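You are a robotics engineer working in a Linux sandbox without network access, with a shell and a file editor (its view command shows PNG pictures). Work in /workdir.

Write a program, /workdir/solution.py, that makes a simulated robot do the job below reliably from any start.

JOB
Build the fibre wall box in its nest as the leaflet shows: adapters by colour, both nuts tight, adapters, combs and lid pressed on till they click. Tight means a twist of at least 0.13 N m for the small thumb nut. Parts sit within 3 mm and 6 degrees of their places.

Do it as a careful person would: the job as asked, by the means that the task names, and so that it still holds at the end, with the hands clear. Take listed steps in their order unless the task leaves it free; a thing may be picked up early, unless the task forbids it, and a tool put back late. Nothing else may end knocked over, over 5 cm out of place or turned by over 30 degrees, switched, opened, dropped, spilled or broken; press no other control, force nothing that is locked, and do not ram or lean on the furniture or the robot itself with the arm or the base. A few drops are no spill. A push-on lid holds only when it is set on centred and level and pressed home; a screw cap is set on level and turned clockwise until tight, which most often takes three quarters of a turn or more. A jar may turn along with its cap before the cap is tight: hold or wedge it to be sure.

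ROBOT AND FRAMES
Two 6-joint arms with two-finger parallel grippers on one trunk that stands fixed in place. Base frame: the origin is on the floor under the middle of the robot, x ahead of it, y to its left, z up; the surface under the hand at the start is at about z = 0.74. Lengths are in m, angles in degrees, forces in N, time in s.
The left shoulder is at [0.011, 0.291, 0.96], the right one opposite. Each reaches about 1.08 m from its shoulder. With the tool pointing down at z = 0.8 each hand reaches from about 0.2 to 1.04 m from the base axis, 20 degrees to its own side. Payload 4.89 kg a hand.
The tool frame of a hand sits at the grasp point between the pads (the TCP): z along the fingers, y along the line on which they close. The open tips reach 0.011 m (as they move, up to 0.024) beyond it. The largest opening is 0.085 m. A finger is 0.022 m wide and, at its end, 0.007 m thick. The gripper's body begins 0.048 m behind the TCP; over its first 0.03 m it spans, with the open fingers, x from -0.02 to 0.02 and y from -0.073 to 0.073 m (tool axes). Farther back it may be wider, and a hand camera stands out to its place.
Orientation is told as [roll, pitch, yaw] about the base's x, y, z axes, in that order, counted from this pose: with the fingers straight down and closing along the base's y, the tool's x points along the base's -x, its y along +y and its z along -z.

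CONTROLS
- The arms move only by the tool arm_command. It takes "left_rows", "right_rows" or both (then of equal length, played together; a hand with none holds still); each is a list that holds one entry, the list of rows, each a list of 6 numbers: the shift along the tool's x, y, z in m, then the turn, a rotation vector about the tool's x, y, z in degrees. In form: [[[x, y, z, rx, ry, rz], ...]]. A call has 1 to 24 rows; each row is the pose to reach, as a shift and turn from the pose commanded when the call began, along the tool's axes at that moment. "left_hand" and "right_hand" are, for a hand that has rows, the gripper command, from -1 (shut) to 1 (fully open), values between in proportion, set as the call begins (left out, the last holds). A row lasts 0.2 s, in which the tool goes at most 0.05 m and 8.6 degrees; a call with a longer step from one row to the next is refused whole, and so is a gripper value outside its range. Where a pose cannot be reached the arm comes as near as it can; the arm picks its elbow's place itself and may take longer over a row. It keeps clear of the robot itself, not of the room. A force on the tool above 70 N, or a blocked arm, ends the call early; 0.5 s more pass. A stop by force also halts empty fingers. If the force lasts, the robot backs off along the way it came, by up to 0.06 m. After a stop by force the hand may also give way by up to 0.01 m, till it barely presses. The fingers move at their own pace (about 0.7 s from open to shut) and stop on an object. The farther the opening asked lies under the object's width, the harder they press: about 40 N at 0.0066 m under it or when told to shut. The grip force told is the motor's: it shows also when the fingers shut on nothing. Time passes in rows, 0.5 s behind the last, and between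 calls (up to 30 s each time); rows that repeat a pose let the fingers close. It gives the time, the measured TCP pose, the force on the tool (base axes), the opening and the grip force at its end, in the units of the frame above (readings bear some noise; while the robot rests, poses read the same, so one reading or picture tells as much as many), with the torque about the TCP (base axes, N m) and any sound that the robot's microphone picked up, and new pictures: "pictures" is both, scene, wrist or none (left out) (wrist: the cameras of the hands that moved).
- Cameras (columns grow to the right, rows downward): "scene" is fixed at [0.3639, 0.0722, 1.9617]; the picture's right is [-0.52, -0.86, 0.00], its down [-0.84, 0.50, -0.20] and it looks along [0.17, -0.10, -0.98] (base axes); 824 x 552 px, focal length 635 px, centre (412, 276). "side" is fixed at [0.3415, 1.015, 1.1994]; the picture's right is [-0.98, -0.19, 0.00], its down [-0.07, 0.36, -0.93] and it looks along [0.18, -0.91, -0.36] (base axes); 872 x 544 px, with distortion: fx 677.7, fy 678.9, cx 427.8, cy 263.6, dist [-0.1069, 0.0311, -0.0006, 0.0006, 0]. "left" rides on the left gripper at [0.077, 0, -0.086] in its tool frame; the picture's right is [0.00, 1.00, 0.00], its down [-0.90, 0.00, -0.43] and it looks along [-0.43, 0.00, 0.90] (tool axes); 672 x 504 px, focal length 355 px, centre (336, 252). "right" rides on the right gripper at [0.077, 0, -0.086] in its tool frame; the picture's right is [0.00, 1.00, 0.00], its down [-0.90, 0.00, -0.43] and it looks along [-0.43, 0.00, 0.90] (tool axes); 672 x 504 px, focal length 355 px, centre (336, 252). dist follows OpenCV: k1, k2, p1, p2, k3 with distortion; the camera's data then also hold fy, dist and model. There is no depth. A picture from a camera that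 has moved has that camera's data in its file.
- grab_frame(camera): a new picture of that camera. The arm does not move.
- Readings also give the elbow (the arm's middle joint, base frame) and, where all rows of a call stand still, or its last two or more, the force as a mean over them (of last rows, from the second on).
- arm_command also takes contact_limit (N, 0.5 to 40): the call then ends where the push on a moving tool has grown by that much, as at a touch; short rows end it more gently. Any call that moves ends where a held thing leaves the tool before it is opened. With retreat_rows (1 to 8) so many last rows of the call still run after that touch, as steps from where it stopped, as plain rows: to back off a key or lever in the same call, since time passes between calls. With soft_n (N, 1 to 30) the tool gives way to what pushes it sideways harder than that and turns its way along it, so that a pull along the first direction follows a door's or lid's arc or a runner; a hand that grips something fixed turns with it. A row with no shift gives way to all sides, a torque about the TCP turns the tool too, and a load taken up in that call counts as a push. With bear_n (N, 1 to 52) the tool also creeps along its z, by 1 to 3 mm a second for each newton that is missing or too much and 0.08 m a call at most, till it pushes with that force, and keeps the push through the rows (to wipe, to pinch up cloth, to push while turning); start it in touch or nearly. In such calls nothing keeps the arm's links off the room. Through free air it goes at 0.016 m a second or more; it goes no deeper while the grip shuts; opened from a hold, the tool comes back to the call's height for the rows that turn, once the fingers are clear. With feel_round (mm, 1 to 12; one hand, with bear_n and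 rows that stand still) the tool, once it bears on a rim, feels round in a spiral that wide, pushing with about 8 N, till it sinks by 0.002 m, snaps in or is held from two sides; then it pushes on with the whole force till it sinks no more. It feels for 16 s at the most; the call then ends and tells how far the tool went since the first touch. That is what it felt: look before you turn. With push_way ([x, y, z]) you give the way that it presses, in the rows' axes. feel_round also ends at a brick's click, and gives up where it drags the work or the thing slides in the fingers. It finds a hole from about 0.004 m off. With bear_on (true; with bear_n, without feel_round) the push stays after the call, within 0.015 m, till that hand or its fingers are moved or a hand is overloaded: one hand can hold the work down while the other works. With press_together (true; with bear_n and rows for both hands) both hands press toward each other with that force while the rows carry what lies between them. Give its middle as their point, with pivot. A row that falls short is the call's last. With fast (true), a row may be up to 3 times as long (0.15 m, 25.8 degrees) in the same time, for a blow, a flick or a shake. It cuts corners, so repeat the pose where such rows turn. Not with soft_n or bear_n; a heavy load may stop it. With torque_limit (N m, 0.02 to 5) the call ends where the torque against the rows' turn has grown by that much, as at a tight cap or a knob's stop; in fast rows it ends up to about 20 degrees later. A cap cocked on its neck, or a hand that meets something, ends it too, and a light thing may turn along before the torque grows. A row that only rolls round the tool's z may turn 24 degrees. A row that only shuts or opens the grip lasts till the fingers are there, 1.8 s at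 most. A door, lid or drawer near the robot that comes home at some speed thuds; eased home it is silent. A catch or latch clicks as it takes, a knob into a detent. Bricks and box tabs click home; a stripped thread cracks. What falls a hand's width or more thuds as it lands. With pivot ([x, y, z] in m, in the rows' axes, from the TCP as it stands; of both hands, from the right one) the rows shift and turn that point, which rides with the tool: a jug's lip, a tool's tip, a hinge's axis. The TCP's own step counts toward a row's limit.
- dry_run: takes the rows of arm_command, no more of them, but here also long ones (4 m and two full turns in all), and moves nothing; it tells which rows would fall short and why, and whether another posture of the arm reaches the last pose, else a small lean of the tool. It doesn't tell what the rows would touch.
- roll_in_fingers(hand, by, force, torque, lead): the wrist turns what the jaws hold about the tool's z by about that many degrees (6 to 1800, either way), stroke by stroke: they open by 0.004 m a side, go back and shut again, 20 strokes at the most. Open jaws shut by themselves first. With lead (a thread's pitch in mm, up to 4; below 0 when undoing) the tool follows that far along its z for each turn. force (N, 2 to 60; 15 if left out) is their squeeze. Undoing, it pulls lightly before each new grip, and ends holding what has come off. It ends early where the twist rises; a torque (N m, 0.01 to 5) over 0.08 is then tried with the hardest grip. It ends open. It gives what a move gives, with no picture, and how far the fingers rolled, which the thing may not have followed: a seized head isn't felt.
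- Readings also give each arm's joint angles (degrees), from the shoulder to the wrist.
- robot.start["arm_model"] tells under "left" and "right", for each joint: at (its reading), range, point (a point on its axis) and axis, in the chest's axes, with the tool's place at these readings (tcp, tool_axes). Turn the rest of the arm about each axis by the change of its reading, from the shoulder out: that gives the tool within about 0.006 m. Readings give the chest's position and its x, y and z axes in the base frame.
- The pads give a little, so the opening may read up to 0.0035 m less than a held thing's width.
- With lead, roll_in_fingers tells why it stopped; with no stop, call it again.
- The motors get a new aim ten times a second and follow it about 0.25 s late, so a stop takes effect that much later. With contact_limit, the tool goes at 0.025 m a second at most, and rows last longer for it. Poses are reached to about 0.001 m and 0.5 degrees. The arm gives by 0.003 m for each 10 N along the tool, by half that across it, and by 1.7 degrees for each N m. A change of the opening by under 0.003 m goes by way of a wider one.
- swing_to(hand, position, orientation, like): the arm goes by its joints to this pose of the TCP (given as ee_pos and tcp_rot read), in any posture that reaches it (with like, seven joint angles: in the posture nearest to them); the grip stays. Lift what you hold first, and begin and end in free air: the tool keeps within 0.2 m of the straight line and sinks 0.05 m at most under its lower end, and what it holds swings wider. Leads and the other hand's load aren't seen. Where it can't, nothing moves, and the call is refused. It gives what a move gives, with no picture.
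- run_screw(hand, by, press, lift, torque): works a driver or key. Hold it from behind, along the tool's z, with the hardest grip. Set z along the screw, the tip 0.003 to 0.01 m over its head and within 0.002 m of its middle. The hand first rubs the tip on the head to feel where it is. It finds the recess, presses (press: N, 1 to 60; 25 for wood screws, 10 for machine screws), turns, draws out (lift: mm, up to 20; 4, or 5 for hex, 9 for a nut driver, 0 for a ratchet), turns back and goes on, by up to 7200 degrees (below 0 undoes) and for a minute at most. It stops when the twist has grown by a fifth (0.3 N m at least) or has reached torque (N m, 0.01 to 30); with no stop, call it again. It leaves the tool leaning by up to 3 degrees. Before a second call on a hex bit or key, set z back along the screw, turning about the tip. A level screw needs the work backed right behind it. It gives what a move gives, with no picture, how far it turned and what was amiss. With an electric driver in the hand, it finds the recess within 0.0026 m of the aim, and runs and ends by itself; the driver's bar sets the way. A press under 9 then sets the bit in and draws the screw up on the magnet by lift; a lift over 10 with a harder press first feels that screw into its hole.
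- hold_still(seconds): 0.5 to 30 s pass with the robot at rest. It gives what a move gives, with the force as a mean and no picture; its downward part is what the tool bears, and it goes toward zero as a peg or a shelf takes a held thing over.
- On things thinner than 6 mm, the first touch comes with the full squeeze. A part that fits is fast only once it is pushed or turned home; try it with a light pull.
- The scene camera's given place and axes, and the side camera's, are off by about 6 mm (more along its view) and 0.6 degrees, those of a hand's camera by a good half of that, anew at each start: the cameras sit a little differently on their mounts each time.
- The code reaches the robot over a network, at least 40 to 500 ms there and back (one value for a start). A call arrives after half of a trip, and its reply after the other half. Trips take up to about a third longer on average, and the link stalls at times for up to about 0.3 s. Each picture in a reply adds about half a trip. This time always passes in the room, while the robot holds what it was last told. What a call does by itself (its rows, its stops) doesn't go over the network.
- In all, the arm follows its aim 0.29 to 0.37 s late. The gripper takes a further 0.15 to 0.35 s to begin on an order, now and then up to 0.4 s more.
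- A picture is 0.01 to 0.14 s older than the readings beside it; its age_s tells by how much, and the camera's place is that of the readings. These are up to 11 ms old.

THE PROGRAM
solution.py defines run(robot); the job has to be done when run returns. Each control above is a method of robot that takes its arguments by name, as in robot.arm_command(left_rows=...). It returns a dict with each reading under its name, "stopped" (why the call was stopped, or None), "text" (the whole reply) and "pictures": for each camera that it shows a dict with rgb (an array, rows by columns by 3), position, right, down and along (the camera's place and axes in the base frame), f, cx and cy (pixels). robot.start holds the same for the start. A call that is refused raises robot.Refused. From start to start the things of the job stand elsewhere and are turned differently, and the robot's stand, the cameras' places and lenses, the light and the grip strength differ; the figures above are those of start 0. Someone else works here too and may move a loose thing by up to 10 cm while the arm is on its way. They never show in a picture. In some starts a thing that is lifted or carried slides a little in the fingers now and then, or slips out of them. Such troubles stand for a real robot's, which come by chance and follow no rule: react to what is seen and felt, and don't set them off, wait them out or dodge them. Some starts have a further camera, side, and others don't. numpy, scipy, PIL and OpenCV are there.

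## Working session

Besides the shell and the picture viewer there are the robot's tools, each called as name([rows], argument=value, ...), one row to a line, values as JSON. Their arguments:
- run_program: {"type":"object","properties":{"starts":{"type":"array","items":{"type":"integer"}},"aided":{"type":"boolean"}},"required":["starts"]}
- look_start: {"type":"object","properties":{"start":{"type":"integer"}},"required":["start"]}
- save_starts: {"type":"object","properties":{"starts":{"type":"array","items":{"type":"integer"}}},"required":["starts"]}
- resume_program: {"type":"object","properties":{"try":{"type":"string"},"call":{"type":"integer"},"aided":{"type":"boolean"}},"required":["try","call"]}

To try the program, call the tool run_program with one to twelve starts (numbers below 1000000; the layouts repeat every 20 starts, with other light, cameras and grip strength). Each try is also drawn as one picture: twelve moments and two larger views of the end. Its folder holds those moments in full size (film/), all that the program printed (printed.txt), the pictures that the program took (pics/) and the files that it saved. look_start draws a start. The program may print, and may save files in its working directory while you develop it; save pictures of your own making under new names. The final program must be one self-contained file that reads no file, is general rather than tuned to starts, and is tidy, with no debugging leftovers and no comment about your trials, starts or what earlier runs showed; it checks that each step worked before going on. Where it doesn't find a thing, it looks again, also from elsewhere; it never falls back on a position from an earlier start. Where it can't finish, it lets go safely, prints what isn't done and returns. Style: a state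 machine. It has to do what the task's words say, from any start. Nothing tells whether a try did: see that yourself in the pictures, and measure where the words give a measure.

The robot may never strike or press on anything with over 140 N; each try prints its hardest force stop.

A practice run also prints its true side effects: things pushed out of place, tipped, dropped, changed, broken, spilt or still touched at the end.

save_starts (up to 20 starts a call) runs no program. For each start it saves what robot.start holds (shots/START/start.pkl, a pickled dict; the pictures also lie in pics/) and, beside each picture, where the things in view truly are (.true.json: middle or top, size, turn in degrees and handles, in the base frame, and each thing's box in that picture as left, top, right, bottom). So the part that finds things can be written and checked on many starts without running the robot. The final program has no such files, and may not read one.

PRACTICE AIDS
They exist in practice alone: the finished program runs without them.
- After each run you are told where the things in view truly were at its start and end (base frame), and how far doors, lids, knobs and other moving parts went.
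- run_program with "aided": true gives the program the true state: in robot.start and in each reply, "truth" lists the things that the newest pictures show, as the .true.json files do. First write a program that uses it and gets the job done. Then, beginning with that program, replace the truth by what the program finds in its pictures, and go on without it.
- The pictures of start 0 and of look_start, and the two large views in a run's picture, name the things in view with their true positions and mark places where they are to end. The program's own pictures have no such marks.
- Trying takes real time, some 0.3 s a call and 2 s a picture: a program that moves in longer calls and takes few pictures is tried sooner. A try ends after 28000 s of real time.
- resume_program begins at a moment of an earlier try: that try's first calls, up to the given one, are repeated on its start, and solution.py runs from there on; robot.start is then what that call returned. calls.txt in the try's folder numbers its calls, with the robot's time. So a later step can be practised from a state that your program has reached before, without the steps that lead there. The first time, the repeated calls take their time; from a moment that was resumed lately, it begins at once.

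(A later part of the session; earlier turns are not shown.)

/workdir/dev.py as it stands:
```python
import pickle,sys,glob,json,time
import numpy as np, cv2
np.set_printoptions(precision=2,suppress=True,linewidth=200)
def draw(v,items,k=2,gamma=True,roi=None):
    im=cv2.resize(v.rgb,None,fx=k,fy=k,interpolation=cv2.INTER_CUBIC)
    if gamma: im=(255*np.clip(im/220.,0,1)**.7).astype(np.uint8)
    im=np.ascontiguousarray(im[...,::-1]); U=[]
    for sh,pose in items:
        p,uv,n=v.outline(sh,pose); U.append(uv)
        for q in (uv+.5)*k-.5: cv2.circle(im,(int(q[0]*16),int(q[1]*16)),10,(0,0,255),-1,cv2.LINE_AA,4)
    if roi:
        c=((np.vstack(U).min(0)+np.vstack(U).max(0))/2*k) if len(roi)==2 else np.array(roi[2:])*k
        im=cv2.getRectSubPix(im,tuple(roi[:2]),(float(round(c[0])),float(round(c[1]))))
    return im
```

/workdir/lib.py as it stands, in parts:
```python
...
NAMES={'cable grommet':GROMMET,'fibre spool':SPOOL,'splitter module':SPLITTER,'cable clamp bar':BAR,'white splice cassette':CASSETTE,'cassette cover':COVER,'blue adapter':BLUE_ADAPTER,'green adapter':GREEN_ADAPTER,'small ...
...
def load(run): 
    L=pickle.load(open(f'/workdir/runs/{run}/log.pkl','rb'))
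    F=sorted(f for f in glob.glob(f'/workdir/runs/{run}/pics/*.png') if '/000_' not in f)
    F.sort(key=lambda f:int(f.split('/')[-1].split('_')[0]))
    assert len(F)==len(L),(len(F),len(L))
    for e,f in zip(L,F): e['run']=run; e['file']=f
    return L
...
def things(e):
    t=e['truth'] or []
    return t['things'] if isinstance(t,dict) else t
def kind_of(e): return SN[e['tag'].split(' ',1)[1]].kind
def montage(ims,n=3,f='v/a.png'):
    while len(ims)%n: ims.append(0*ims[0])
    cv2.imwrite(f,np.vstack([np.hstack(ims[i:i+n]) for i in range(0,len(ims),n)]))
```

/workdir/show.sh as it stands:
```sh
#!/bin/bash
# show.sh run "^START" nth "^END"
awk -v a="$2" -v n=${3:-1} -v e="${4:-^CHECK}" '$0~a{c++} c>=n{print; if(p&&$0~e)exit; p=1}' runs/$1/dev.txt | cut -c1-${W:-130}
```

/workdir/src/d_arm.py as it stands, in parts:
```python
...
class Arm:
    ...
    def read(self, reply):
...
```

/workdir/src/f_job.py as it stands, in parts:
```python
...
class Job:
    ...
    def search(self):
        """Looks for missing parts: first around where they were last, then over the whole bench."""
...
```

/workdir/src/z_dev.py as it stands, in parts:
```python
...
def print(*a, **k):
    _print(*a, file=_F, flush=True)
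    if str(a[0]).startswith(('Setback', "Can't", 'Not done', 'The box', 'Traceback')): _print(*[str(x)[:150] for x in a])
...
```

run_program(starts=[35,36,37,39,40,41,42,43,44,46,48,58], aided=true)

```text
start 35: the program ran to its end; ended at 745 s after 334 calls; force stops 0; side effects: none; picture: runs/013_start35/film.png
truly, at the start (base frame, m): cable grommet middle [0.565, -0.085, 0.747], turned -103.0 degrees; cable grommet middle [0.564, -0.023, 0.747], turned -73.0 degrees; fibre spool middle [0.471, -0.021, 0.747], turned 153.0 degrees; fibre spool middle [0.728, -0.166, 0.747], turned -81.0 degrees; splitter module middle [0.485, -0.284, 0.746], turned 21.0 degrees; cable clamp bar middle [0.685, 0.209, 0.744], turned 134.0 degrees; white splice cassette middle [0.841, -0.348, 0.744], turned 121.0 degrees; cassette cover middle [0.853, 0.119, 0.744], turned -77.0 degrees; blue adapter middle [0.728, -0.11, 0.745], turned -66.0 degrees; blue adapter middle [0.715, -0.25, 0.745], turned -114.0 degrees; green adapter middle [0.648, -0.361, 0.745], turned -147.0 degrees; green adapter middle [0.652, -0.186, 0.745], turned 50.0 degrees; small thumb nut middle [0.518, 0.274, 0.746], turned -113.0 degrees; small thumb nut middle [0.551, 0.335, 0.746], turned 104.0 degrees; splice comb middle [0.586, -0.168, 0.745], turned 113.0 degrees; splice comb middle [0.598, -0.276, 0.745], turned 125.0 degrees
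truly, at the end (base frame, m): cable grommet middle [0.613, 0.121, 0.757], turned -90.0 degrees; cable grommet middle [0.614, 0.087, 0.757], turned -90.0 degrees; fibre spool middle [0.733, 0.117, 0.757], turned 153.0 degrees; fibre spool middle [0.733, -0.027, 0.757], turned -80.0 degrees; splitter module middle [0.733, 0.044, 0.756], turned 90.0 degrees; cable clamp bar middle [0.647, 0.104, 0.76], turned 90.0 degrees; white splice cassette middle [0.732, 0.044, 0.769], turned 90.0 degrees; cassette cover middle [0.733, 0.044, 0.778], turned -90.0 degrees; blue adapter middle [0.647, 0.033, 0.761], turned -90.0 degrees; blue adapter middle [0.647, 0.009, 0.761], turned -90.0 degrees; green adapter middle [0.647, -0.039, 0.761], turned -90.0 degrees; green adapter middle [0.647, -0.015, 0.761], turned 90.0 degrees; small thumb nut middle [0.647, 0.075, 0.77], turned -130.0 degrees; small thumb nut middle [0.647, 0.133, 0.77], turned 86.0 degrees; splice comb middle [0.733, 0.072, 0.774], turned 90.0 degrees; splice comb middle [0.732, 0.016, 0.774], turned 90.0 degrees
Setback in GRASP: the fingers closed to 0 mm, not on the splitter
Setback in APPROACH: the splitter is not where it was
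The box is built.

start 36: the program ran to its end; ended at 901 s after 377 calls; force stops 0; side effects: none; picture: runs/013_start36/film.png
truly, at the start (base frame, m): cable grommet middle [0.783, -0.176, 0.747], turned -21.0 degrees; cable grommet middle [0.55, 0.069, 0.747], turned 71.0 degrees; fibre spool middle [0.619, 0.123, 0.747], turned 81.0 degrees; fibre spool middle [0.923, -0.351, 0.747], turned -108.0 degrees; splitter module middle [0.834, -0.271, 0.746], turned -51.0 degrees; cable clamp bar middle [0.566, 0.414, 0.744], turned 14.0 degrees; white splice cassette middle [0.897, -0.115, 0.744], turned -92.0 degrees; cassette cover middle [0.919, 0.094, 0.744], turned -86.0 degrees; blue adapter middle [0.621, -0.049, 0.745], turned -54.0 degrees; blue adapter middle [0.635, -0.123, 0.745], turned -119.0 degrees; green adapter middle [0.75, -0.314, 0.745], turned -41.0 degrees; green adapter middle [0.698, -0.218, 0.745], turned -68.0 degrees; small thumb nut middle [0.588, 0.323, 0.746], turned -167.0 degrees; small thumb nut middle [0.624, 0.37, 0.746], turned -88.0 degrees; splice comb middle [0.572, -0.157, 0.745], turned 89.0 degrees; splice comb middle [0.49, -0.213, 0.745], turned -173.0 degrees
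truly, at the end (base frame, m): cable grommet middle [0.663, 0.121, 0.757], turned 90.0 degrees; cable grommet middle [0.663, 0.087, 0.757], turned -90.0 degrees; fibre spool middle [0.782, -0.027, 0.757], turned 157.0 degrees; fibre spool middle [0.782, 0.117, 0.757], turned -17.0 degrees; splitter module middle [0.783, 0.045, 0.756], turned 90.0 degrees; cable clamp bar middle [0.696, 0.104, 0.76], turned -90.0 degrees; white splice cassette middle [0.783, 0.045, 0.769], turned -90.0 degrees; cassette cover middle [0.782, 0.045, 0.778], turned -90.0 degrees; blue adapter middle [0.697, 0.009, 0.761], turned 90.0 degrees; blue adapter middle [0.697, 0.033, 0.761], turned -90.0 degrees; green adapter middle [0.697, -0.039, 0.761], turned 90.0 degrees; green adapter middle [0.697, -0.015, 0.761], turned -90.0 degrees; small thumb nut middle [0.697, 0.075, 0.77], turned 178.0 degrees; small thumb nut middle [0.696, 0.133, 0.77], turned -106.0 degrees; splice comb middle [0.783, 0.017, 0.774], turned 90.0 degrees; splice comb middle [0.783, 0.073, 0.774], turned 90.0 degrees
Setback in APPROACH: the grommet is not where it was
Setback in CARRY: stopped in row 19 (right hand): the held thing left the tool; the commanded pose is now the measured one
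The box is built.

start 37: the program ran to its end; ended at 872 s after 388 calls; force stops 0; side effects: none; picture: runs/013_start37/film.png
truly, at the start (base frame, m): cable grommet middle [0.61, -0.103, 0.747], turned -9.0 degrees; cable grommet middle [0.669, -0.102, 0.747], turned 34.0 degrees; fibre spool middle [0.555, 0.09, 0.747], turned 175.0 degrees; fibre spool middle [0.892, -0.216, 0.747], turned 87.0 degrees; splitter module middle [0.624, -0.308, 0.746], turned 17.0 degrees; cable clamp bar middle [0.676, 0.472, 0.744], turned 0.0 degrees; white splice cassette middle [0.865, -0.404, 0.744], turned -91.0 degrees; cassette cover middle [0.898, -0.024, 0.744], turned -87.0 degrees; blue adapter middle [0.759, -0.153, 0.745], turned -102.0 degrees; blue adapter middle [0.802, -0.199, 0.745], turned -114.0 degrees; green adapter middle [0.812, -0.263, 0.745], turned 21.0 degrees; green adapter middle [0.77, -0.11, 0.745], turned -77.0 degrees; small thumb nut middle [0.723, 0.207, 0.746], turned 12.0 degrees; small thumb nut middle [0.633, 0.272, 0.746], turned -58.0 degrees; splice comb middle [0.534, -0.15, 0.745], turned -134.0 degrees; splice comb middle [0.664, -0.413, 0.745], turned 2.0 degrees
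truly, at the end (base frame, m): cable grommet middle [0.664, 0.087, 0.757], turned -90.0 degrees; cable grommet middle [0.664, 0.121, 0.757], turned 90.0 degrees; fibre spool middle [0.783, 0.117, 0.757], turned 175.0 degrees; fibre spool middle [0.783, -0.027, 0.757], turned 88.0 degrees; splitter module middle [0.783, 0.045, 0.756], turned 90.0 degrees; cable clamp bar middle [0.697, 0.104, 0.76], turned -90.0 degrees; white splice cassette middle [0.784, 0.044, 0.769], turned -90.0 degrees; cassette cover middle [0.783, 0.045, 0.778], turned -90.0 degrees; blue adapter middle [0.697, 0.009, 0.761], turned -90.0 degrees; blue adapter middle [0.697, 0.033, 0.761], turned -90.0 degrees; green adapter middle [0.697, -0.015, 0.761], turned 90.0 degrees; small thumb nut middle [0.697, 0.075, 0.77], turned 87.0 degrees; small thumb nut middle [0.697, 0.133, 0.77], turned -75.0 degrees; splice comb middle [0.784, 0.072, 0.774], turned 90.0 degrees; splice comb middle [0.784, 0.016, 0.774], turned 90.0 degrees; wall box lid middle [0.747, 0.045, 0.79], turned 90.0 degrees
Setback in GRASP: the fingers closed to 0 mm, not on the clamp bar
Setback in APPROACH: the clamp bar is not where it was
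The box is built.

start 39: the program ran to its end; ended at 973 s after 398 calls; force stops 0; side effects: none; picture: runs/013_start39/film.png
truly, at the start (base frame, m): cable grommet middle [0.701, -0.335, 0.747], turned 0.0 degrees; cable grommet middle [0.873, -0.147, 0.747], turned -76.0 degrees; fibre spool middle [0.812, -0.157, 0.747], turned 91.0 degrees; fibre spool middle [0.55, -0.17, 0.747], turned 83.0 degrees; splitter module middle [0.833, -0.391, 0.746], turned -87.0 degrees; cable clamp bar middle [0.651, 0.183, 0.744], turned 178.0 degrees; white splice cassette middle [0.983, -0.288, 0.744], turned -178.0 degrees; cassette cover middle [0.904, -0.003, 0.744], turned -92.0 degrees; blue adapter middle [0.738, -0.126, 0.745], turned -51.0 degrees; blue adapter middle [0.765, -0.23, 0.745], turned 129.0 degrees; green adapter middle [0.645, -0.403, 0.745], turned 153.0 degrees; green adapter middle [0.669, -0.197, 0.745], turned 77.0 degrees; small thumb nut middle [0.577, 0.14, 0.746], turned -48.0 degrees; small thumb nut middle [0.583, 0.255, 0.746], turned -123.0 degrees; splice comb middle [0.548, -0.236, 0.745], turned 152.0 degrees; splice comb middle [0.592, -0.291, 0.745], turned -159.0 degrees
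truly, at the end (base frame, m): cable grommet middle [0.664, 0.087, 0.757], turned 90.0 degrees; cable grommet middle [0.664, 0.121, 0.757], turned -89.0 degrees; fibre spool middle [0.784, -0.027, 0.757], turned 91.0 degrees; fibre spool middle [0.783, 0.117, 0.757], turned 82.0 degrees; splitter module middle [0.783, 0.045, 0.756], turned 90.0 degrees; cable clamp bar middle [0.698, 0.104, 0.76], turned -90.0 degrees; white splice cassette middle [0.783, 0.046, 0.769], turned -90.0 degrees; cassette cover middle [0.783, 0.045, 0.778], turned -90.0 degrees; blue adapter middle [0.697, 0.033, 0.761], turned -90.0 degrees; blue adapter middle [0.697, 0.009, 0.761], turned 90.0 degrees; green adapter middle [0.698, -0.039, 0.761], turned -90.0 degrees; green adapter middle [0.698, -0.015, 0.761], turned 90.0 degrees; small thumb nut middle [0.697, 0.075, 0.77], turned -154.0 degrees; small thumb nut middle [0.697, 0.133, 0.77], turned -140.0 degrees; splice comb middle [0.783, 0.074, 0.774], turned 90.0 degrees; splice comb middle [0.784, 0.018, 0.774], turned -90.0 degrees
Setback in SET_ASIDE: stopped in row 9 (right hand): the held thing left the tool; the commanded pose is now the measured one
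Setback in SET_ASIDE: stopped in row 8 (right hand): the held thing left the tool; the commanded pose is now the measured one
The box is built.

start 40: the program ran to its end; ended at 887 s after 399 calls; force stops 0; side effects: none; picture: runs/013_start40/film.png
truly, at the start (base frame, m): cable grommet middle [0.388, -0.058, 0.747], turned 78.0 degrees; cable grommet middle [0.535, -0.247, 0.747], turned -106.0 degrees; fibre spool middle [0.472, -0.027, 0.747], turned 103.0 degrees; fibre spool middle [0.534, -0.411, 0.747], turned 31.0 degrees; splitter module middle [0.725, -0.373, 0.746], turned 86.0 degrees; cable clamp bar middle [0.451, 0.081, 0.744], turned 140.0 degrees; white splice cassette middle [0.878, -0.335, 0.744], turned -95.0 degrees; cassette cover middle [0.796, -0.051, 0.744], turned -104.0 degrees; blue adapter middle [0.68, -0.187, 0.745], turned -114.0 degrees; blue adapter middle [0.538, -0.173, 0.745], turned 112.0 degrees; green adapter middle [0.531, -0.324, 0.745], turned 179.0 degrees; green adapter middle [0.618, -0.121, 0.745], turned -59.0 degrees; small thumb nut middle [0.644, 0.393, 0.746], turned -126.0 degrees; small thumb nut middle [0.418, 0.411, 0.746], turned 50.0 degrees; splice comb middle [0.443, -0.185, 0.745], turned -41.0 degrees; splice comb middle [0.602, -0.362, 0.745], turned -165.0 degrees
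truly, at the end (base frame, m): cable grommet middle [0.563, 0.087, 0.757], turned 91.0 degrees; cable grommet middle [0.562, 0.121, 0.757], turned -90.0 degrees; fibre spool middle [0.683, 0.117, 0.757], turned 104.0 degrees; fibre spool middle [0.683, -0.027, 0.757], turned 121.0 degrees; splitter module middle [0.682, 0.045, 0.756], turned -90.0 degrees; cable clamp bar middle [0.597, 0.105, 0.76], turned 90.0 degrees; white splice cassette middle [0.682, 0.045, 0.769], turned -90.0 degrees; cassette cover middle [0.682, 0.046, 0.778], turned -90.0 degrees; blue adapter middle [0.597, 0.033, 0.761], turned -90.0 degrees; blue adapter middle [0.597, 0.009, 0.761], turned 90.0 degrees; green adapter middle [0.597, -0.015, 0.761], turned -89.0 degrees; green adapter middle [0.597, -0.039, 0.761], turned -90.0 degrees; small thumb nut middle [0.597, 0.075, 0.77], turned -146.0 degrees; small thumb nut middle [0.597, 0.133, 0.77], turned 30.0 degrees; splice comb middle [0.682, 0.073, 0.774], turned -90.0 degrees; splice comb middle [0.682, 0.017, 0.774], turned -89.0 degrees
Setback in CARRY: the part has slid in the fingers
Setback in APPROACH: the splitter is not where it was
Setback in CARRY: stopped in row 18 (right hand): the held thing left the tool; the commanded pose is now the measured one
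Setback in CARRY: the part has slid in the fingers
Setback in CARRY: the part has slid in the fingers
The box is built.

start 41: the program ran to its end; ended at 826 s after 347 calls; force stops 0; side effects: none; picture: runs/013_start41/film.png
truly, at the start (base frame, m): cable grommet middle [0.418, -0.209, 0.747], turned 82.0 degrees; cable grommet middle [0.527, -0.15, 0.747], turned -166.0 degrees; fibre spool middle [0.55, -0.061, 0.747], turned 38.0 degrees; fibre spool middle [0.759, -0.463, 0.747], turned 122.0 degrees; splitter module middle [0.765, -0.199, 0.746], turned -163.0 degrees; cable clamp bar middle [0.61, 0.348, 0.744], turned -117.0 degrees; white splice cassette middle [0.873, -0.159, 0.744], turned 89.0 degrees; cassette cover middle [0.844, 0.028, 0.744], turned -89.0 degrees; blue adapter middle [0.678, -0.187, 0.745], turned -106.0 degrees; blue adapter middle [0.631, -0.315, 0.745], turned -145.0 degrees; green adapter middle [0.798, -0.286, 0.745], turned -154.0 degrees; green adapter middle [0.619, -0.264, 0.745], turned -102.0 degrees; small thumb nut middle [0.584, 0.206, 0.746], turned -93.0 degrees; small thumb nut middle [0.467, 0.274, 0.746], turned -1.0 degrees; splice comb middle [0.608, -0.203, 0.745], turned 177.0 degrees; splice comb middle [0.666, -0.381, 0.745], turned 50.0 degrees
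truly, at the end (base frame, m): cable grommet middle [0.614, 0.071, 0.757], turned 90.0 degrees; cable grommet middle [0.614, 0.038, 0.757], turned 90.0 degrees; fibre spool middle [0.733, 0.068, 0.757], turned 38.0 degrees; fibre spool middle [0.734, -0.077, 0.757], turned -148.0 degrees; splitter module middle [0.734, -0.004, 0.756], turned -90.0 degrees; cable clamp bar middle [0.648, 0.054, 0.76], turned 90.0 degrees; white splice cassette middle [0.733, -0.004, 0.769], turned 90.0 degrees; cassette cover middle [0.733, -0.004, 0.778], turned -90.0 degrees; blue adapter middle [0.647, -0.017, 0.761], turned -90.0 degrees; blue adapter middle [0.647, -0.041, 0.761], turned -89.0 degrees; green adapter middle [0.647, -0.089, 0.761], turned -90.0 degrees; green adapter middle [0.647, -0.065, 0.761], turned -90.0 degrees; small thumb nut middle [0.647, 0.025, 0.77], turned -24.0 degrees; small thumb nut middle [0.647, 0.083, 0.77], turned -24.0 degrees; splice comb middle [0.733, 0.024, 0.774], turned 90.0 degrees; splice comb middle [0.733, -0.032, 0.774], turned 90.0 degrees
The box is built.

start 42: the program ran to its end; ended at 938 s after 382 calls; force stops 0; side effects: none; picture: runs/013_start42/film.png
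truly, at the start (base frame, m): cable grommet middle [0.631, 0.106, 0.747], turned 109.0 degrees; cable grommet middle [0.925, -0.466, 0.747], turned 19.0 degrees; fibre spool middle [0.805, -0.353, 0.747], turned 1.0 degrees; fibre spool middle [0.701, -0.152, 0.747], turned -77.0 degrees; splitter module middle [0.799, -0.473, 0.746], turned -20.0 degrees; cable clamp bar middle [0.686, 0.267, 0.744], turned -136.0 degrees; white splice cassette middle [1.049, -0.29, 0.744], turned 161.0 degrees; cassette cover middle [0.954, 0.013, 0.744], turned -102.0 degrees; blue adapter middle [0.92, -0.122, 0.745], turned 41.0 degrees; blue adapter middle [0.814, -0.285, 0.745], turned 131.0 degrees; green adapter middle [0.634, -0.21, 0.745], turned 118.0 degrees; green adapter middle [0.865, -0.175, 0.745], turned -96.0 degrees; small thumb nut middle [0.668, 0.377, 0.746], turned -108.0 degrees; small thumb nut middle [0.582, 0.341, 0.746], turned -130.0 degrees; splice comb middle [0.525, -0.148, 0.745], turned 143.0 degrees; splice comb middle [0.521, -0.251, 0.745], turned -109.0 degrees
truly, at the end (base frame, m): cable grommet middle [0.713, 0.088, 0.757], turned 90.0 degrees; cable grommet middle [0.714, 0.121, 0.757], turned 90.0 degrees; fibre spool middle [0.833, -0.027, 0.757], turned 92.0 degrees; fibre spool middle [0.833, 0.117, 0.757], turned -166.0 degrees; splitter module middle [0.833, 0.046, 0.756], turned 90.0 degrees; cable clamp bar middle [0.748, 0.105, 0.76], turned 90.0 degrees; white splice cassette middle [0.833, 0.045, 0.769], turned -90.0 degrees; cassette cover middle [0.833, 0.045, 0.778], turned -90.0 degrees; blue adapter middle [0.747, 0.009, 0.761], turned 90.0 degrees; blue adapter middle [0.747, 0.033, 0.761], turned 90.0 degrees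; green adapter middle [0.747, -0.039, 0.761], turned 89.0 degrees; green adapter middle [0.747, -0.015, 0.761], turned -90.0 degrees; small thumb nut middle [0.747, 0.133, 0.77], turned -124.0 degrees; small thumb nut middle [0.747, 0.075, 0.77], turned -147.0 degrees; splice comb middle [0.833, 0.073, 0.774], turned 90.0 degrees; splice comb middle [0.833, 0.017, 0.774], turned -90.0 degrees
The box is built.

start 43: the program ran to its end; ended at 954 s after 400 calls; force stops 0; side effects: none; picture: runs/013_start43/film.png
truly, at the start (base frame, m): cable grommet middle [0.538, 0.129, 0.747], turned -50.0 degrees; cable grommet middle [0.796, -0.456, 0.747], turned 33.0 degrees; fibre spool middle [0.876, -0.375, 0.747], turned 122.0 degrees; fibre spool middle [0.599, 0.133, 0.747], turned -24.0 degrees; splitter module middle [0.549, -0.41, 0.746], turned 77.0 degrees; cable clamp bar middle [0.692, 0.257, 0.744], turned -109.0 degrees; white splice cassette middle [0.939, -0.281, 0.744], turned -174.0 degrees; cassette cover middle [0.904, 0.005, 0.744], turned 108.0 degrees; blue adapter middle [0.786, -0.202, 0.745], turned -157.0 degrees; blue adapter middle [0.723, -0.248, 0.745], turned -107.0 degrees; green adapter middle [0.627, -0.316, 0.745], turned -118.0 degrees; green adapter middle [0.612, -0.122, 0.745], turned 65.0 degrees; small thumb nut middle [0.518, 0.224, 0.746], turned 177.0 degrees; small thumb nut middle [0.468, 0.283, 0.746], turned 102.0 degrees; splice comb middle [0.47, -0.118, 0.745], turned 142.0 degrees; splice comb middle [0.651, -0.368, 0.745], turned 123.0 degrees
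truly, at the end (base frame, m): cable grommet middle [0.663, 0.087, 0.757], turned -90.0 degrees; cable grommet middle [0.663, 0.121, 0.757], turned 90.0 degrees; fibre spool middle [0.783, -0.028, 0.757], turned -148.0 degrees; fibre spool middle [0.783, 0.116, 0.757], turned -24.0 degrees; splitter module middle [0.783, 0.044, 0.756], turned 90.0 degrees; cable clamp bar middle [0.697, 0.104, 0.76], turned 91.0 degrees; white splice cassette middle [0.783, 0.045, 0.769], turned -90.0 degrees; cassette cover middle [0.783, 0.045, 0.778], turned -90.0 degrees; blue adapter middle [0.697, 0.033, 0.761], turned -90.0 degrees; blue adapter middle [0.697, 0.009, 0.761], turned -89.0 degrees; green adapter middle [0.697, -0.039, 0.761], turned -90.0 degrees; green adapter middle [0.697, -0.015, 0.761], turned 90.0 degrees; small thumb nut middle [0.697, 0.075, 0.77], turned -114.0 degrees; small thumb nut middle [0.697, 0.133, 0.77], turned 79.0 degrees; splice comb middle [0.783, 0.073, 0.774], turned 90.0 degrees; splice comb middle [0.783, 0.017, 0.774], turned 90.0 degrees
Setback in CARRY: stopped in row 12 (right hand): the held thing left the tool; the commanded pose is now the measured one
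The box is built.

start 44: the program ran to its end; ended at 885 s after 351 calls; force stops 0; side effects: none; picture: runs/013_start44/film.png
truly, at the start (base frame, m): cable grommet middle [0.631, -0.398, 0.747], turned 154.0 degrees; cable grommet middle [0.768, -0.335, 0.747], turned -23.0 degrees; fibre spool middle [0.877, -0.459, 0.747], turned -124.0 degrees; fibre spool middle [0.677, -0.164, 0.747], turned 12.0 degrees; splitter module middle [0.941, -0.296, 0.746], turned 104.0 degrees; cable clamp bar middle [0.567, 0.005, 0.744], turned -69.0 degrees; white splice cassette middle [0.848, -0.287, 0.744], turned -94.0 degrees; cassette cover middle [0.911, -0.052, 0.744], turned -87.0 degrees; blue adapter middle [0.775, -0.158, 0.745], turned 176.0 degrees; blue adapter middle [0.703, -0.342, 0.745], turned -83.0 degrees; green adapter middle [0.735, -0.429, 0.745], turned -121.0 degrees; green adapter middle [0.78, -0.246, 0.745], turned 140.0 degrees; small thumb nut middle [0.533, 0.199, 0.746], turned 80.0 degrees; small thumb nut middle [0.568, 0.31, 0.746], turned -26.0 degrees; splice comb middle [0.648, -0.246, 0.745], turned 35.0 degrees; splice comb middle [0.654, -0.33, 0.745], turned -167.0 degrees
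truly, at the end (base frame, m): cable grommet middle [0.664, 0.071, 0.757], turned -90.0 degrees; cable grommet middle [0.664, 0.037, 0.757], turned 90.0 degrees; fibre spool middle [0.783, -0.077, 0.757], turned -34.0 degrees; fibre spool middle [0.783, 0.067, 0.757], turned 13.0 degrees; splitter module middle [0.783, -0.006, 0.756], turned -90.0 degrees; cable clamp bar middle [0.697, 0.053, 0.76], turned -89.0 degrees; white splice cassette middle [0.784, -0.005, 0.769], turned -90.0 degrees; cassette cover middle [0.783, -0.006, 0.778], turned -90.0 degrees; blue adapter middle [0.697, -0.041, 0.761], turned -91.0 degrees; blue adapter middle [0.697, -0.017, 0.761], turned -90.0 degrees; green adapter middle [0.697, -0.089, 0.761], turned -90.0 degrees; green adapter middle [0.697, -0.065, 0.761], turned -90.0 degrees; small thumb nut middle [0.697, 0.025, 0.77], turned -30.0 degrees; small thumb nut middle [0.697, 0.083, 0.77], turned -48.0 degrees; splice comb middle [0.784, -0.033, 0.774], turned 90.0 degrees; splice comb middle [0.784, 0.023, 0.774], turned 90.0 degrees
The box is built.

start 46: the program ran to its end; ended at 869 s after 382 calls; force stops 0; side effects: none; picture: runs/013_start46/film.png
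truly, at the start (base frame, m): cable grommet middle [0.626, 0.043, 0.747], turned 99.0 degrees; cable grommet middle [0.618, -0.416, 0.747], turned -64.0 degrees; fibre spool middle [0.619, -0.057, 0.747], turned 13.0 degrees; fibre spool middle [0.661, -0.271, 0.747], turned 176.0 degrees; splitter module middle [0.53, -0.055, 0.746], turned -71.0 degrees; cable clamp bar middle [0.639, 0.504, 0.744], turned 9.0 degrees; white splice cassette middle [0.867, -0.251, 0.744], turned -104.0 degrees; cassette cover middle [0.894, -0.016, 0.744], turned -88.0 degrees; blue adapter middle [0.781, -0.161, 0.745], turned -155.0 degrees; blue adapter middle [0.628, -0.211, 0.745], turned -149.0 degrees; green adapter middle [0.764, -0.321, 0.745], turned 18.0 degrees; green adapter middle [0.571, -0.138, 0.745], turned -104.0 degrees; small thumb nut middle [0.552, 0.342, 0.746], turned -74.0 degrees; small thumb nut middle [0.475, 0.427, 0.746], turned 27.0 degrees; splice comb middle [0.574, -0.196, 0.745], turned 68.0 degrees; splice comb middle [0.578, -0.289, 0.745], turned 132.0 degrees
truly, at the end (base frame, m): cable grommet middle [0.664, 0.088, 0.757], turned 90.0 degrees; cable grommet middle [0.664, 0.122, 0.757], turned 91.0 degrees; fibre spool middle [0.783, 0.118, 0.757], turned -76.0 degrees; fibre spool middle [0.783, -0.026, 0.757], turned -94.0 degrees; splitter module middle [0.783, 0.046, 0.756], turned -90.0 degrees; cable clamp bar middle [0.697, 0.105, 0.76], turned -90.0 degrees; white splice cassette middle [0.784, 0.046, 0.769], turned -90.0 degrees; cassette cover middle [0.783, 0.046, 0.778], turned -90.0 degrees; blue adapter middle [0.697, 0.034, 0.761], turned -90.0 degrees; blue adapter middle [0.697, 0.01, 0.761], turned -89.0 degrees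; green adapter middle [0.697, -0.038, 0.761], turned 91.0 degrees; green adapter middle [0.697, -0.014, 0.761], turned -90.0 degrees; small thumb nut middle [0.697, 0.076, 0.77], turned -90.0 degrees; small thumb nut middle [0.697, 0.134, 0.77], turned 11.0 degrees; splice comb middle [0.784, 0.018, 0.774], turned 90.0 degrees; splice comb middle [0.784, 0.074, 0.774], turned 90.0 degrees
The box is built.

start 48: the program ran to its end; ended at 802 s after 355 calls; force stops 0; side effects: none; picture: runs/013_start48/film.png
truly, at the start (base frame, m): cable grommet middle [0.856, -0.139, 0.747], turned -135.0 degrees; cable grommet middle [0.511, -0.361, 0.747], turned -154.0 degrees; fibre spool middle [0.793, -0.455, 0.747], turned 111.0 degrees; fibre spool middle [0.485, -0.055, 0.747], turned 10.0 degrees; splitter module middle [0.735, -0.345, 0.746], turned -109.0 degrees; cable clamp bar middle [0.495, 0.361, 0.744], turned 33.0 degrees; white splice cassette middle [0.811, -0.291, 0.744], turned -88.0 degrees; cassette cover middle [0.842, 0.022, 0.744], turned -99.0 degrees; blue adapter middle [0.598, -0.156, 0.745], turned -87.0 degrees; blue adapter middle [0.557, -0.319, 0.745], turned -128.0 degrees; green adapter middle [0.557, -0.373, 0.745], turned -94.0 degrees; green adapter middle [0.704, -0.226, 0.745], turned -35.0 degrees; small thumb nut middle [0.515, 0.284, 0.746], turned 32.0 degrees; small thumb nut middle [0.657, 0.472, 0.746], turned -178.0 degrees; splice comb middle [0.548, -0.252, 0.745], turned 6.0 degrees; splice comb middle [0.616, -0.337, 0.745], turned -171.0 degrees
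truly, at the end (base frame, m): cable grommet middle [0.614, 0.071, 0.757], turned -90.0 degrees; cable grommet middle [0.615, 0.037, 0.757], turned -90.0 degrees; fibre spool middle [0.733, -0.077, 0.757], turned -160.0 degrees; fibre spool middle [0.734, 0.067, 0.757], turned 10.0 degrees; splitter module middle [0.734, -0.005, 0.756], turned -90.0 degrees; cable clamp bar middle [0.648, 0.055, 0.76], turned -90.0 degrees; white splice cassette middle [0.734, -0.005, 0.769], turned -90.0 degrees; cassette cover middle [0.734, -0.005, 0.778], turned -90.0 degrees; blue adapter middle [0.647, -0.017, 0.761], turned -90.0 degrees; blue adapter middle [0.647, -0.041, 0.761], turned -90.0 degrees; green adapter middle [0.647, -0.065, 0.761], turned -90.0 degrees; green adapter middle [0.647, -0.089, 0.761], turned 90.0 degrees; small thumb nut middle [0.647, 0.025, 0.77], turned 108.0 degrees; small thumb nut middle [0.647, 0.083, 0.77], turned 164.0 degrees; splice comb middle [0.734, 0.023, 0.774], turned -90.0 degrees; splice comb middle [0.734, -0.033, 0.774], turned -90.0 degrees
Setback in APPROACH: the clamp bar is not where it was
The box is built.

start 58: the program ran to its end; ended at 1058 s after 380 calls; force stops 0; side effects: none; picture: runs/013_start58/film.png
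truly, at the start (base frame, m): cable grommet middle [0.645, -0.043, 0.747], turned -72.0 degrees; cable grommet middle [0.872, -0.292, 0.747], turned -68.0 degrees; fibre spool middle [0.946, -0.205, 0.747], turned 30.0 degrees; fibre spool middle [0.603, -0.449, 0.747], turned -175.0 degrees; splitter module middle [0.811, -0.368, 0.746], turned -33.0 degrees; cable clamp bar middle [0.697, 0.453, 0.744], turned -56.0 degrees; white splice cassette middle [1.028, -0.315, 0.744], turned 25.0 degrees; cassette cover middle [0.933, -0.006, 0.744], turned -92.0 degrees; blue adapter middle [0.835, -0.184, 0.745], turned 149.0 degrees; blue adapter middle [0.783, -0.164, 0.745], turned -18.0 degrees; green adapter middle [0.68, -0.418, 0.745], turned 3.0 degrees; green adapter middle [0.767, -0.237, 0.745], turned -78.0 degrees; small thumb nut middle [0.641, 0.189, 0.746], turned 67.0 degrees; small thumb nut middle [0.664, 0.338, 0.746], turned 55.0 degrees; splice comb middle [0.71, -0.311, 0.745], turned -121.0 degrees; splice comb middle [0.531, -0.324, 0.745], turned 11.0 degrees
truly, at the end (base frame, m): cable grommet middle [0.714, 0.038, 0.757], turned -90.0 degrees; cable grommet middle [0.713, 0.072, 0.757], turned 90.0 degrees; fibre spool middle [0.833, -0.076, 0.757], turned 120.0 degrees; fibre spool middle [0.833, 0.068, 0.757], turned 96.0 degrees; splitter module middle [0.833, -0.004, 0.756], turned 90.0 degrees; cable clamp bar middle [0.746, 0.054, 0.76], turned -90.0 degrees; white splice cassette middle [0.833, -0.004, 0.769], turned 90.0 degrees; cassette cover middle [0.833, -0.004, 0.778], turned -90.0 degrees; blue adapter middle [0.747, -0.016, 0.761], turned -90.0 degrees; blue adapter middle [0.747, -0.04, 0.761], turned 90.0 degrees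; green adapter middle [0.747, -0.064, 0.761], turned 91.0 degrees; green adapter middle [0.747, -0.088, 0.761], turned -90.0 degrees; small thumb nut middle [0.747, 0.026, 0.77], turned 140.0 degrees; small thumb nut middle [0.747, 0.084, 0.77], turned 36.0 degrees; splice comb middle [0.833, -0.032, 0.774], turned -90.0 degrees; splice comb middle [0.833, 0.024, 0.774], turned -90.0 degrees
Setback in GRASP: stopped in row 1 (right hand): the held thing left the tool; the commanded pose is now the measured one
The box is built.
```

```bash
cd /workdir; cp solution.py v/sol_013.py; V=1 python3 an.py 013 | cut -c1-700
```

```text
== runs/013_start35 t 745 grip 28 built snaps 7 check max 1.5 0.8 min s 0.55
  ins -0.7 -0.5 0.1 -0.1 0.1 0.2 0.3 4.8! 4.7! -0.1 3.9 2.2 -0.0 -0.0 0.0 -0.1 1.3
   [519s splitter] Setback in GRASP: the fingers closed to 0 mm, not on the splitter | [524s splitter] Setback in APPROACH: the splitter is not where it was
== runs/013_start36 t 901 grip 32 built snaps 7 check max 1.3 1.0 min s 0.65
  ins -1.0 0.0 0.2 -0.0 0.1 0.0 -0.2 4.7! 4.8! -0.4 4.1x4 2.3x2 -0.3 -0.1 -0.1 -0.3 1.5
   [136s grommet 2] Setback in APPROACH: the grommet is not where it was | SE:blue adapter 2 | [594s splitter] Setback in CARRY: stopped in row 19 (right hand): the held thing left the tool; the commanded pose is now the measured one | SE:splitter | SE:cassette cover
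== runs/013_start37 t 872 grip 41 built snaps 7 check max 1.3 0.5 min s 0.55
  ins -0.5 -1.2 0.0 -0.1 0.0x2 -0.1 -0.0 4.4! 4.8x2! -0.1x2 5.0 2.0x2 0.0 0.0 0.1 -0.2 1.3
   SE:grommet 2 | [289s clamp bar] Setback in GRASP: the fingers closed to 0 mm, not on the clamp bar | [295s clamp bar] Setback in APPROACH: the clamp bar is not where it was | SE:cassette | SE:comb 2 | SE:cassette cover
== runs/013_start39 t 973 grip 26 built snaps 7 check max 1.3 0.8 min s 0.69
  ins -0.4 -0.1 -0.2 0.1 -0.1 0.1 -0.1 4.4! 4.7! -0.1 4.0 0.7 -0.4 1.0 0.2 -0.2 1.2!
   SE:green adapter 2 | SE:clamp bar | SE:splitter | SE:cassette | [740s cassette] Setback in SET_ASIDE: stopped in row 9 (right hand): the held thing left the tool; the commanded pose is now the measured one | SE:cassette | SE:cassette | SE:cassette cover | [874s cassette cover] Setback in SET_ASIDE: stopped in row 8 (right hand): the held thing left the tool; the commanded pose is now the measured one | SE:cassette cover | SE:cassette cover
== runs/013_start40 t 887 grip 32 built snaps 7 check max 1.3 1.1 min s 0.69
  ins -0.2 -0.2 0.1 -0.0 0.2 0.1 -0.1 4.8! 4.7! 0.7 3.5 1.5 -0.1 0.7 -0.2 0.1 1.3
   [290s thumb nut 1] Setback in CARRY: the part has slid in the fingers | SE:thumb nut 1 | SE:thumb nut 2 | [548s splitter] Setback in APPROACH: the splitter is not where it was | SE:splitter | [584s splitter] Setback in CARRY: stopped in row 18 (right hand): the held thing left the tool; the commanded pose is now the measured one | SE:splitter | SE:spool 2 | [773s comb 2] Setback in CARRY: the part has slid in the fingers | SE:comb 2 | [820s cassette cover] Setback in CARRY: the part has slid in the fingers | SE:cassette cover
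== runs/013_start41 t 826 grip 42 built snaps 7 check max 1.1 0.7 min s 0.64
  ins -0.6 -0.4 0.4 -0.1 -0.0 0.0 0.1 4.9! 4.7! -0.0 4.1 3.2 -0.4 -0.2 -0.2 -0.3 1.6
   SE:spool 2
== runs/013_start42 t 938 grip 26 built snaps 7 check max 1.2 1.5 min s 0.63
  ins -0.6 -0.5 -0.2 0.2 -0.1 -0.4 -0.0x3 4.8! 4.7! -0.4 3.6 2.4 -0.1 -0.3 0.1 -0.1 1.3
   SE:grommet 2 | SE:blue adapter 2 | SE:splitter | SE:cassette | SE:cassette cover
== runs/013_start43 t 954 grip 43 built snaps 7 check max 1.3 0.5 min s 0.57
  ins -0.5x3 -0.5 -0.0 0.1 -0.2 0.1 0.0x4 4.6! 4.5! -0.2 3.5 2.7 -0.1 0.5 -0.2 -0.1 1.2
   SE:grommet 1 | SE:grommet 2 | [242s blue adapter 1] Setback in CARRY: stopped in row 12 (right hand): the held thing left the tool; the commanded pose is now the measured one | SE:blue adapter 1 | SE:splitter | SE:cassette cover
== runs/013_start44 t 885 grip 33 built snaps 7 check max 1.3 0.7 min s 0.61
  ins -0.4 0.5 -0.1 -0.1 0.1 -0.1 0.2 4.9x2! 4.5! 0.1 1.6 4.4 -0.1 -0.2 0.2 0.1 1.2
   SE:spool 2 | [783s comb 2]    #311 t783 r n1 p[783.9 -32.1 794.8] d[1.3 0.7 0.3] a0.5 F[-0.   0.1  0.3] T0.01 w33.1 g0 33.1 pop  | SE:cassette cover
== runs/013_start46 t 869 grip 42 built snaps 7 check max 1.3 0.9 min s 0.55
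  ins -0.3 -0.6 -0.0 0.1 -0.0 0.0 0.1x3 4.8! 4.5! -0.2 2.1x2 0.8 0.1x2 0.2 -0.1 0.1 1.2
   SE:grommet 1 | SE:grommet 1 | SE:grommet 2 | SE:cassette cover
== runs/013_start48 t 802 grip 29 built snaps 7 check max 1.2 0.6 min s 0.65
  ins -0.2 -0.3 0.1 -0.1 -0.1 0.1 0.1 4.6! 4.8! -0.1 4.6 2.9x2 -0.3 -0.4 -0.1 0.0 1.4
   [258s clamp bar] Setback in APPROACH: the clamp bar is not where it was | SE:clamp bar | SE:spool 2
== runs/013_start58 t 1058 grip 33 built snaps 7 check max 2.1 0.9 min s 0.63
  ins -0.5 -0.4 0.2 0.0 0.1 0.1 0.1 4.5! 4.7! 0.1 3.6 2.8x4 -0.1 -0.0 -0.1 0.4 1.2
   SE:spool 1 | SE:spool 2 | SE:cassette | [953s cassette cover] Setback in GRASP: stopped in row 1 (right hand): the held thing left the tool; the commanded pose is now the measured one | SE:cassette cover
```

```bash
cd /workdir; cat > t14.py <<'E'
from lib import *
import os,re
np.set_printoptions(precision=0,suppress=True,linewidth=200)
for d in sorted(sum([glob.glob('runs/'+a+'*') for a in sys.argv[1:]],[])):
    run=os.path.basename(d); L=load(run); T=open(d+'/dev.txt').read().split('\n')
    for i,l in enumerate(T):
        m=re.search(r'#(\d+) t(\d+) . n(\d+) p\[(.*?)\].*stopped in row (\d+).*left the tool',l)
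        if not m: continue
        c=int(m[1]); g=[e for e in L if e['call']<c and e['tag'].startswith('grasp')]
        if not g: continue
        g=g[-1]; k=kind_of(g); p0=g['tool'][0]; p1=np.array(m[4].split(),float)
        land=None
        for e in [e for e in L if e['call']>c][:9]:
            ts=[t for t in things(e) if NAMES.get(t['name']) is k]
            ts=[t for t in ts if not any(NAMES.get(u['name']) is k and np.linalg.norm(np.array(u['centre'])-t['centre'])<.002 and np.linalg.norm(np.array(u['centre'][:2])*1000-p0[:2])>20 for u in things(g))]
            if ts:
                t=min(ts,key=lambda t:np.linalg.norm(np.array(t['centre'][:2])*1000-(p0+p1)[:2]/2)); land=(np.array(t['centre'])*1000,t['tilt']); break
        print(run,g['tag'],'calls after grasp',c-g['call'],'row',m[5],'/',m[3],'pick',p0,'stop',p1,'box',g['box'][0][:2],'land',land)
E
python3 t14.py 012 013; ./show.sh 013_start58 "^GRASP cassette cover" 1 "^SET_ASIDE" | cut -c1-170 | head -30
```

```text
012_start22 grasp comb 1 calls after grasp 1 row 14 / 14 pick [ 525. -146.  768.] stop [792.  44. 812.] box [796.  45.] land (array([641., -64., 745.]), 0)
012_start29 grasp lid calls after grasp 1 row 9 / 12 pick [861. 287. 796.] stop [833. 162. 854.] box [797.  -5.] land None
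013_start36 grasp splitter calls after grasp 1 row 19 / 24 pick [ 833. -271.  769.] stop [799. -61. 818.] box [747.  45.] land (array([ 814., -138.,  746.]), 0)
013_start39 grasp cassette calls after grasp 1 row 9 / 9 pick [ 982. -287.  763.] stop [ 848. -296.  785.] box [747.  46.] land (array([ 962., -287.,  744.]), 0)
013_start39 grasp cassette cover calls after grasp 1 row 8 / 18 pick [906.  -5. 763.] stop [893. -26. 789.] box [747.  46.] land (array([906.,  -3., 744.]), 0)
013_start40 grasp splitter calls after grasp 1 row 18 / 24 pick [ 727. -294.  768.] stop [ 704. -130.  793.] box [647.  45.] land (array([ 712., -193.,  746.]), 0)
013_start43 grasp blue adapter 1 calls after grasp 1 row 12 / 14 pick [ 786. -201.  767.] stop [727. -42. 800.] box [747.  45.] land (array([ 773., -159.,  745.]), 0)
013_start58 grasp comb 2 calls after grasp 12 row 1 / 1 pick [ 710. -311.  769.] stop [941. -27. 777.] box [797.  -5.] land (array([833., -33., 774.]), 0)
GRASP cassette cover
   #341 t946 r n3 p[933.2 -25.8 818.8] d[ 1.  -0.9 -0.4] a0.3 F[-0.3 -0.3  0.3] T-0.01 w64.4 g0 64.8  
   #342 t950 r n15 p[931.  -24.9 770.1] d[-1.2 -0.   0.9] a0.4 F[-0. -0.  0.] T0.03 w64.4 g0   
   #343 t953 r n1 p[941.2 -27.  777.4] d[ 9.  -2.1  8.2] a2.6 F[5.3 0.7 1.8] T-0.02 w0.0 g24 0  stopped in row 1 (right hand): the
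Setback in GRASP: stopped in row 1 (right hand): the held thing left the tool; the commanded pose is now the measured one
RECOVER cassette cover
   #344 t955 r n1 p[941.3 -27.1 779.6] d[ 0.1 -0.1  2.2] a0.3 F[ 0.  -0.2 -0.2] T-0.01 w8.0 g0 9.0  
   #345 t957 r n2 p[940.9 -28.4 809.2] d[-0.3 -1.4  1.8] a0.3 F[0.3 0.3 0.3] T0.02 w8.0 g0   
APPROACH cassette cover
   #346 t960 r n4 p[933.3 -24.2 855.5] d[1.1 0.7 1.2] a0.4 F[ 0.3 -0.6  1. ] T-0.03 w85.3 g0 85.2  
   #347 t961 r n1 p[933.2 -24.3 855.5] d[-0.1 -0.1  0. ] a0.0 F[0.1 0.3 0. ] T0.01 w85.3 g0   
  plan right [927.9  -6.5 740.1] 90.1 51.2 False [44.8, 0.0, -15.5, 30.0, 5.0, 55.8, 60.8, 0.0]
GRASP cassette cover
   #348 t964 r n3 p[927.3 -24.7 819.5] d[-0.7  0.5  0.3] a0.2 F[-0.5 -0.1  0. ] T0.02 w61.3 g0 60.8  
   #349 t968 r n15 p[929.1 -25.6 768.8] d[ 1.1 -0.4 -0.4] a0.3 F[ 0.1 -0.1 -0.4] T0.03 w61.3 g0   
   #350 t970 r n1 p[929.1 -25.7 769.1] d[ 1.1 -0.5 -0.1] a0.3 F[ 0.  -0.   0.3] T-0.02 w56.0 g33 0  
  held [-2.2 -0.  34.7] 30.0 -0.0
SET_ASIDE cassette cover
```

```bash
cd /workdir; python3 - <<'E'
from lib import *
ims=[]
for run,tags in (('013_start36',('survey',)),('013_start36',('check spool 2',)),('013_start43',('check cassette cover',)),('013_start58',('approach cassette cover',))):
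    L=[e for e in load(run) if e['tag'].startswith(tags)]
    e=L[6] if tags[0]=='survey' else L[0]
    ims.append(cv2.imread(e['file']))
montage(ims,2)
E
```

```text
(no output)
```

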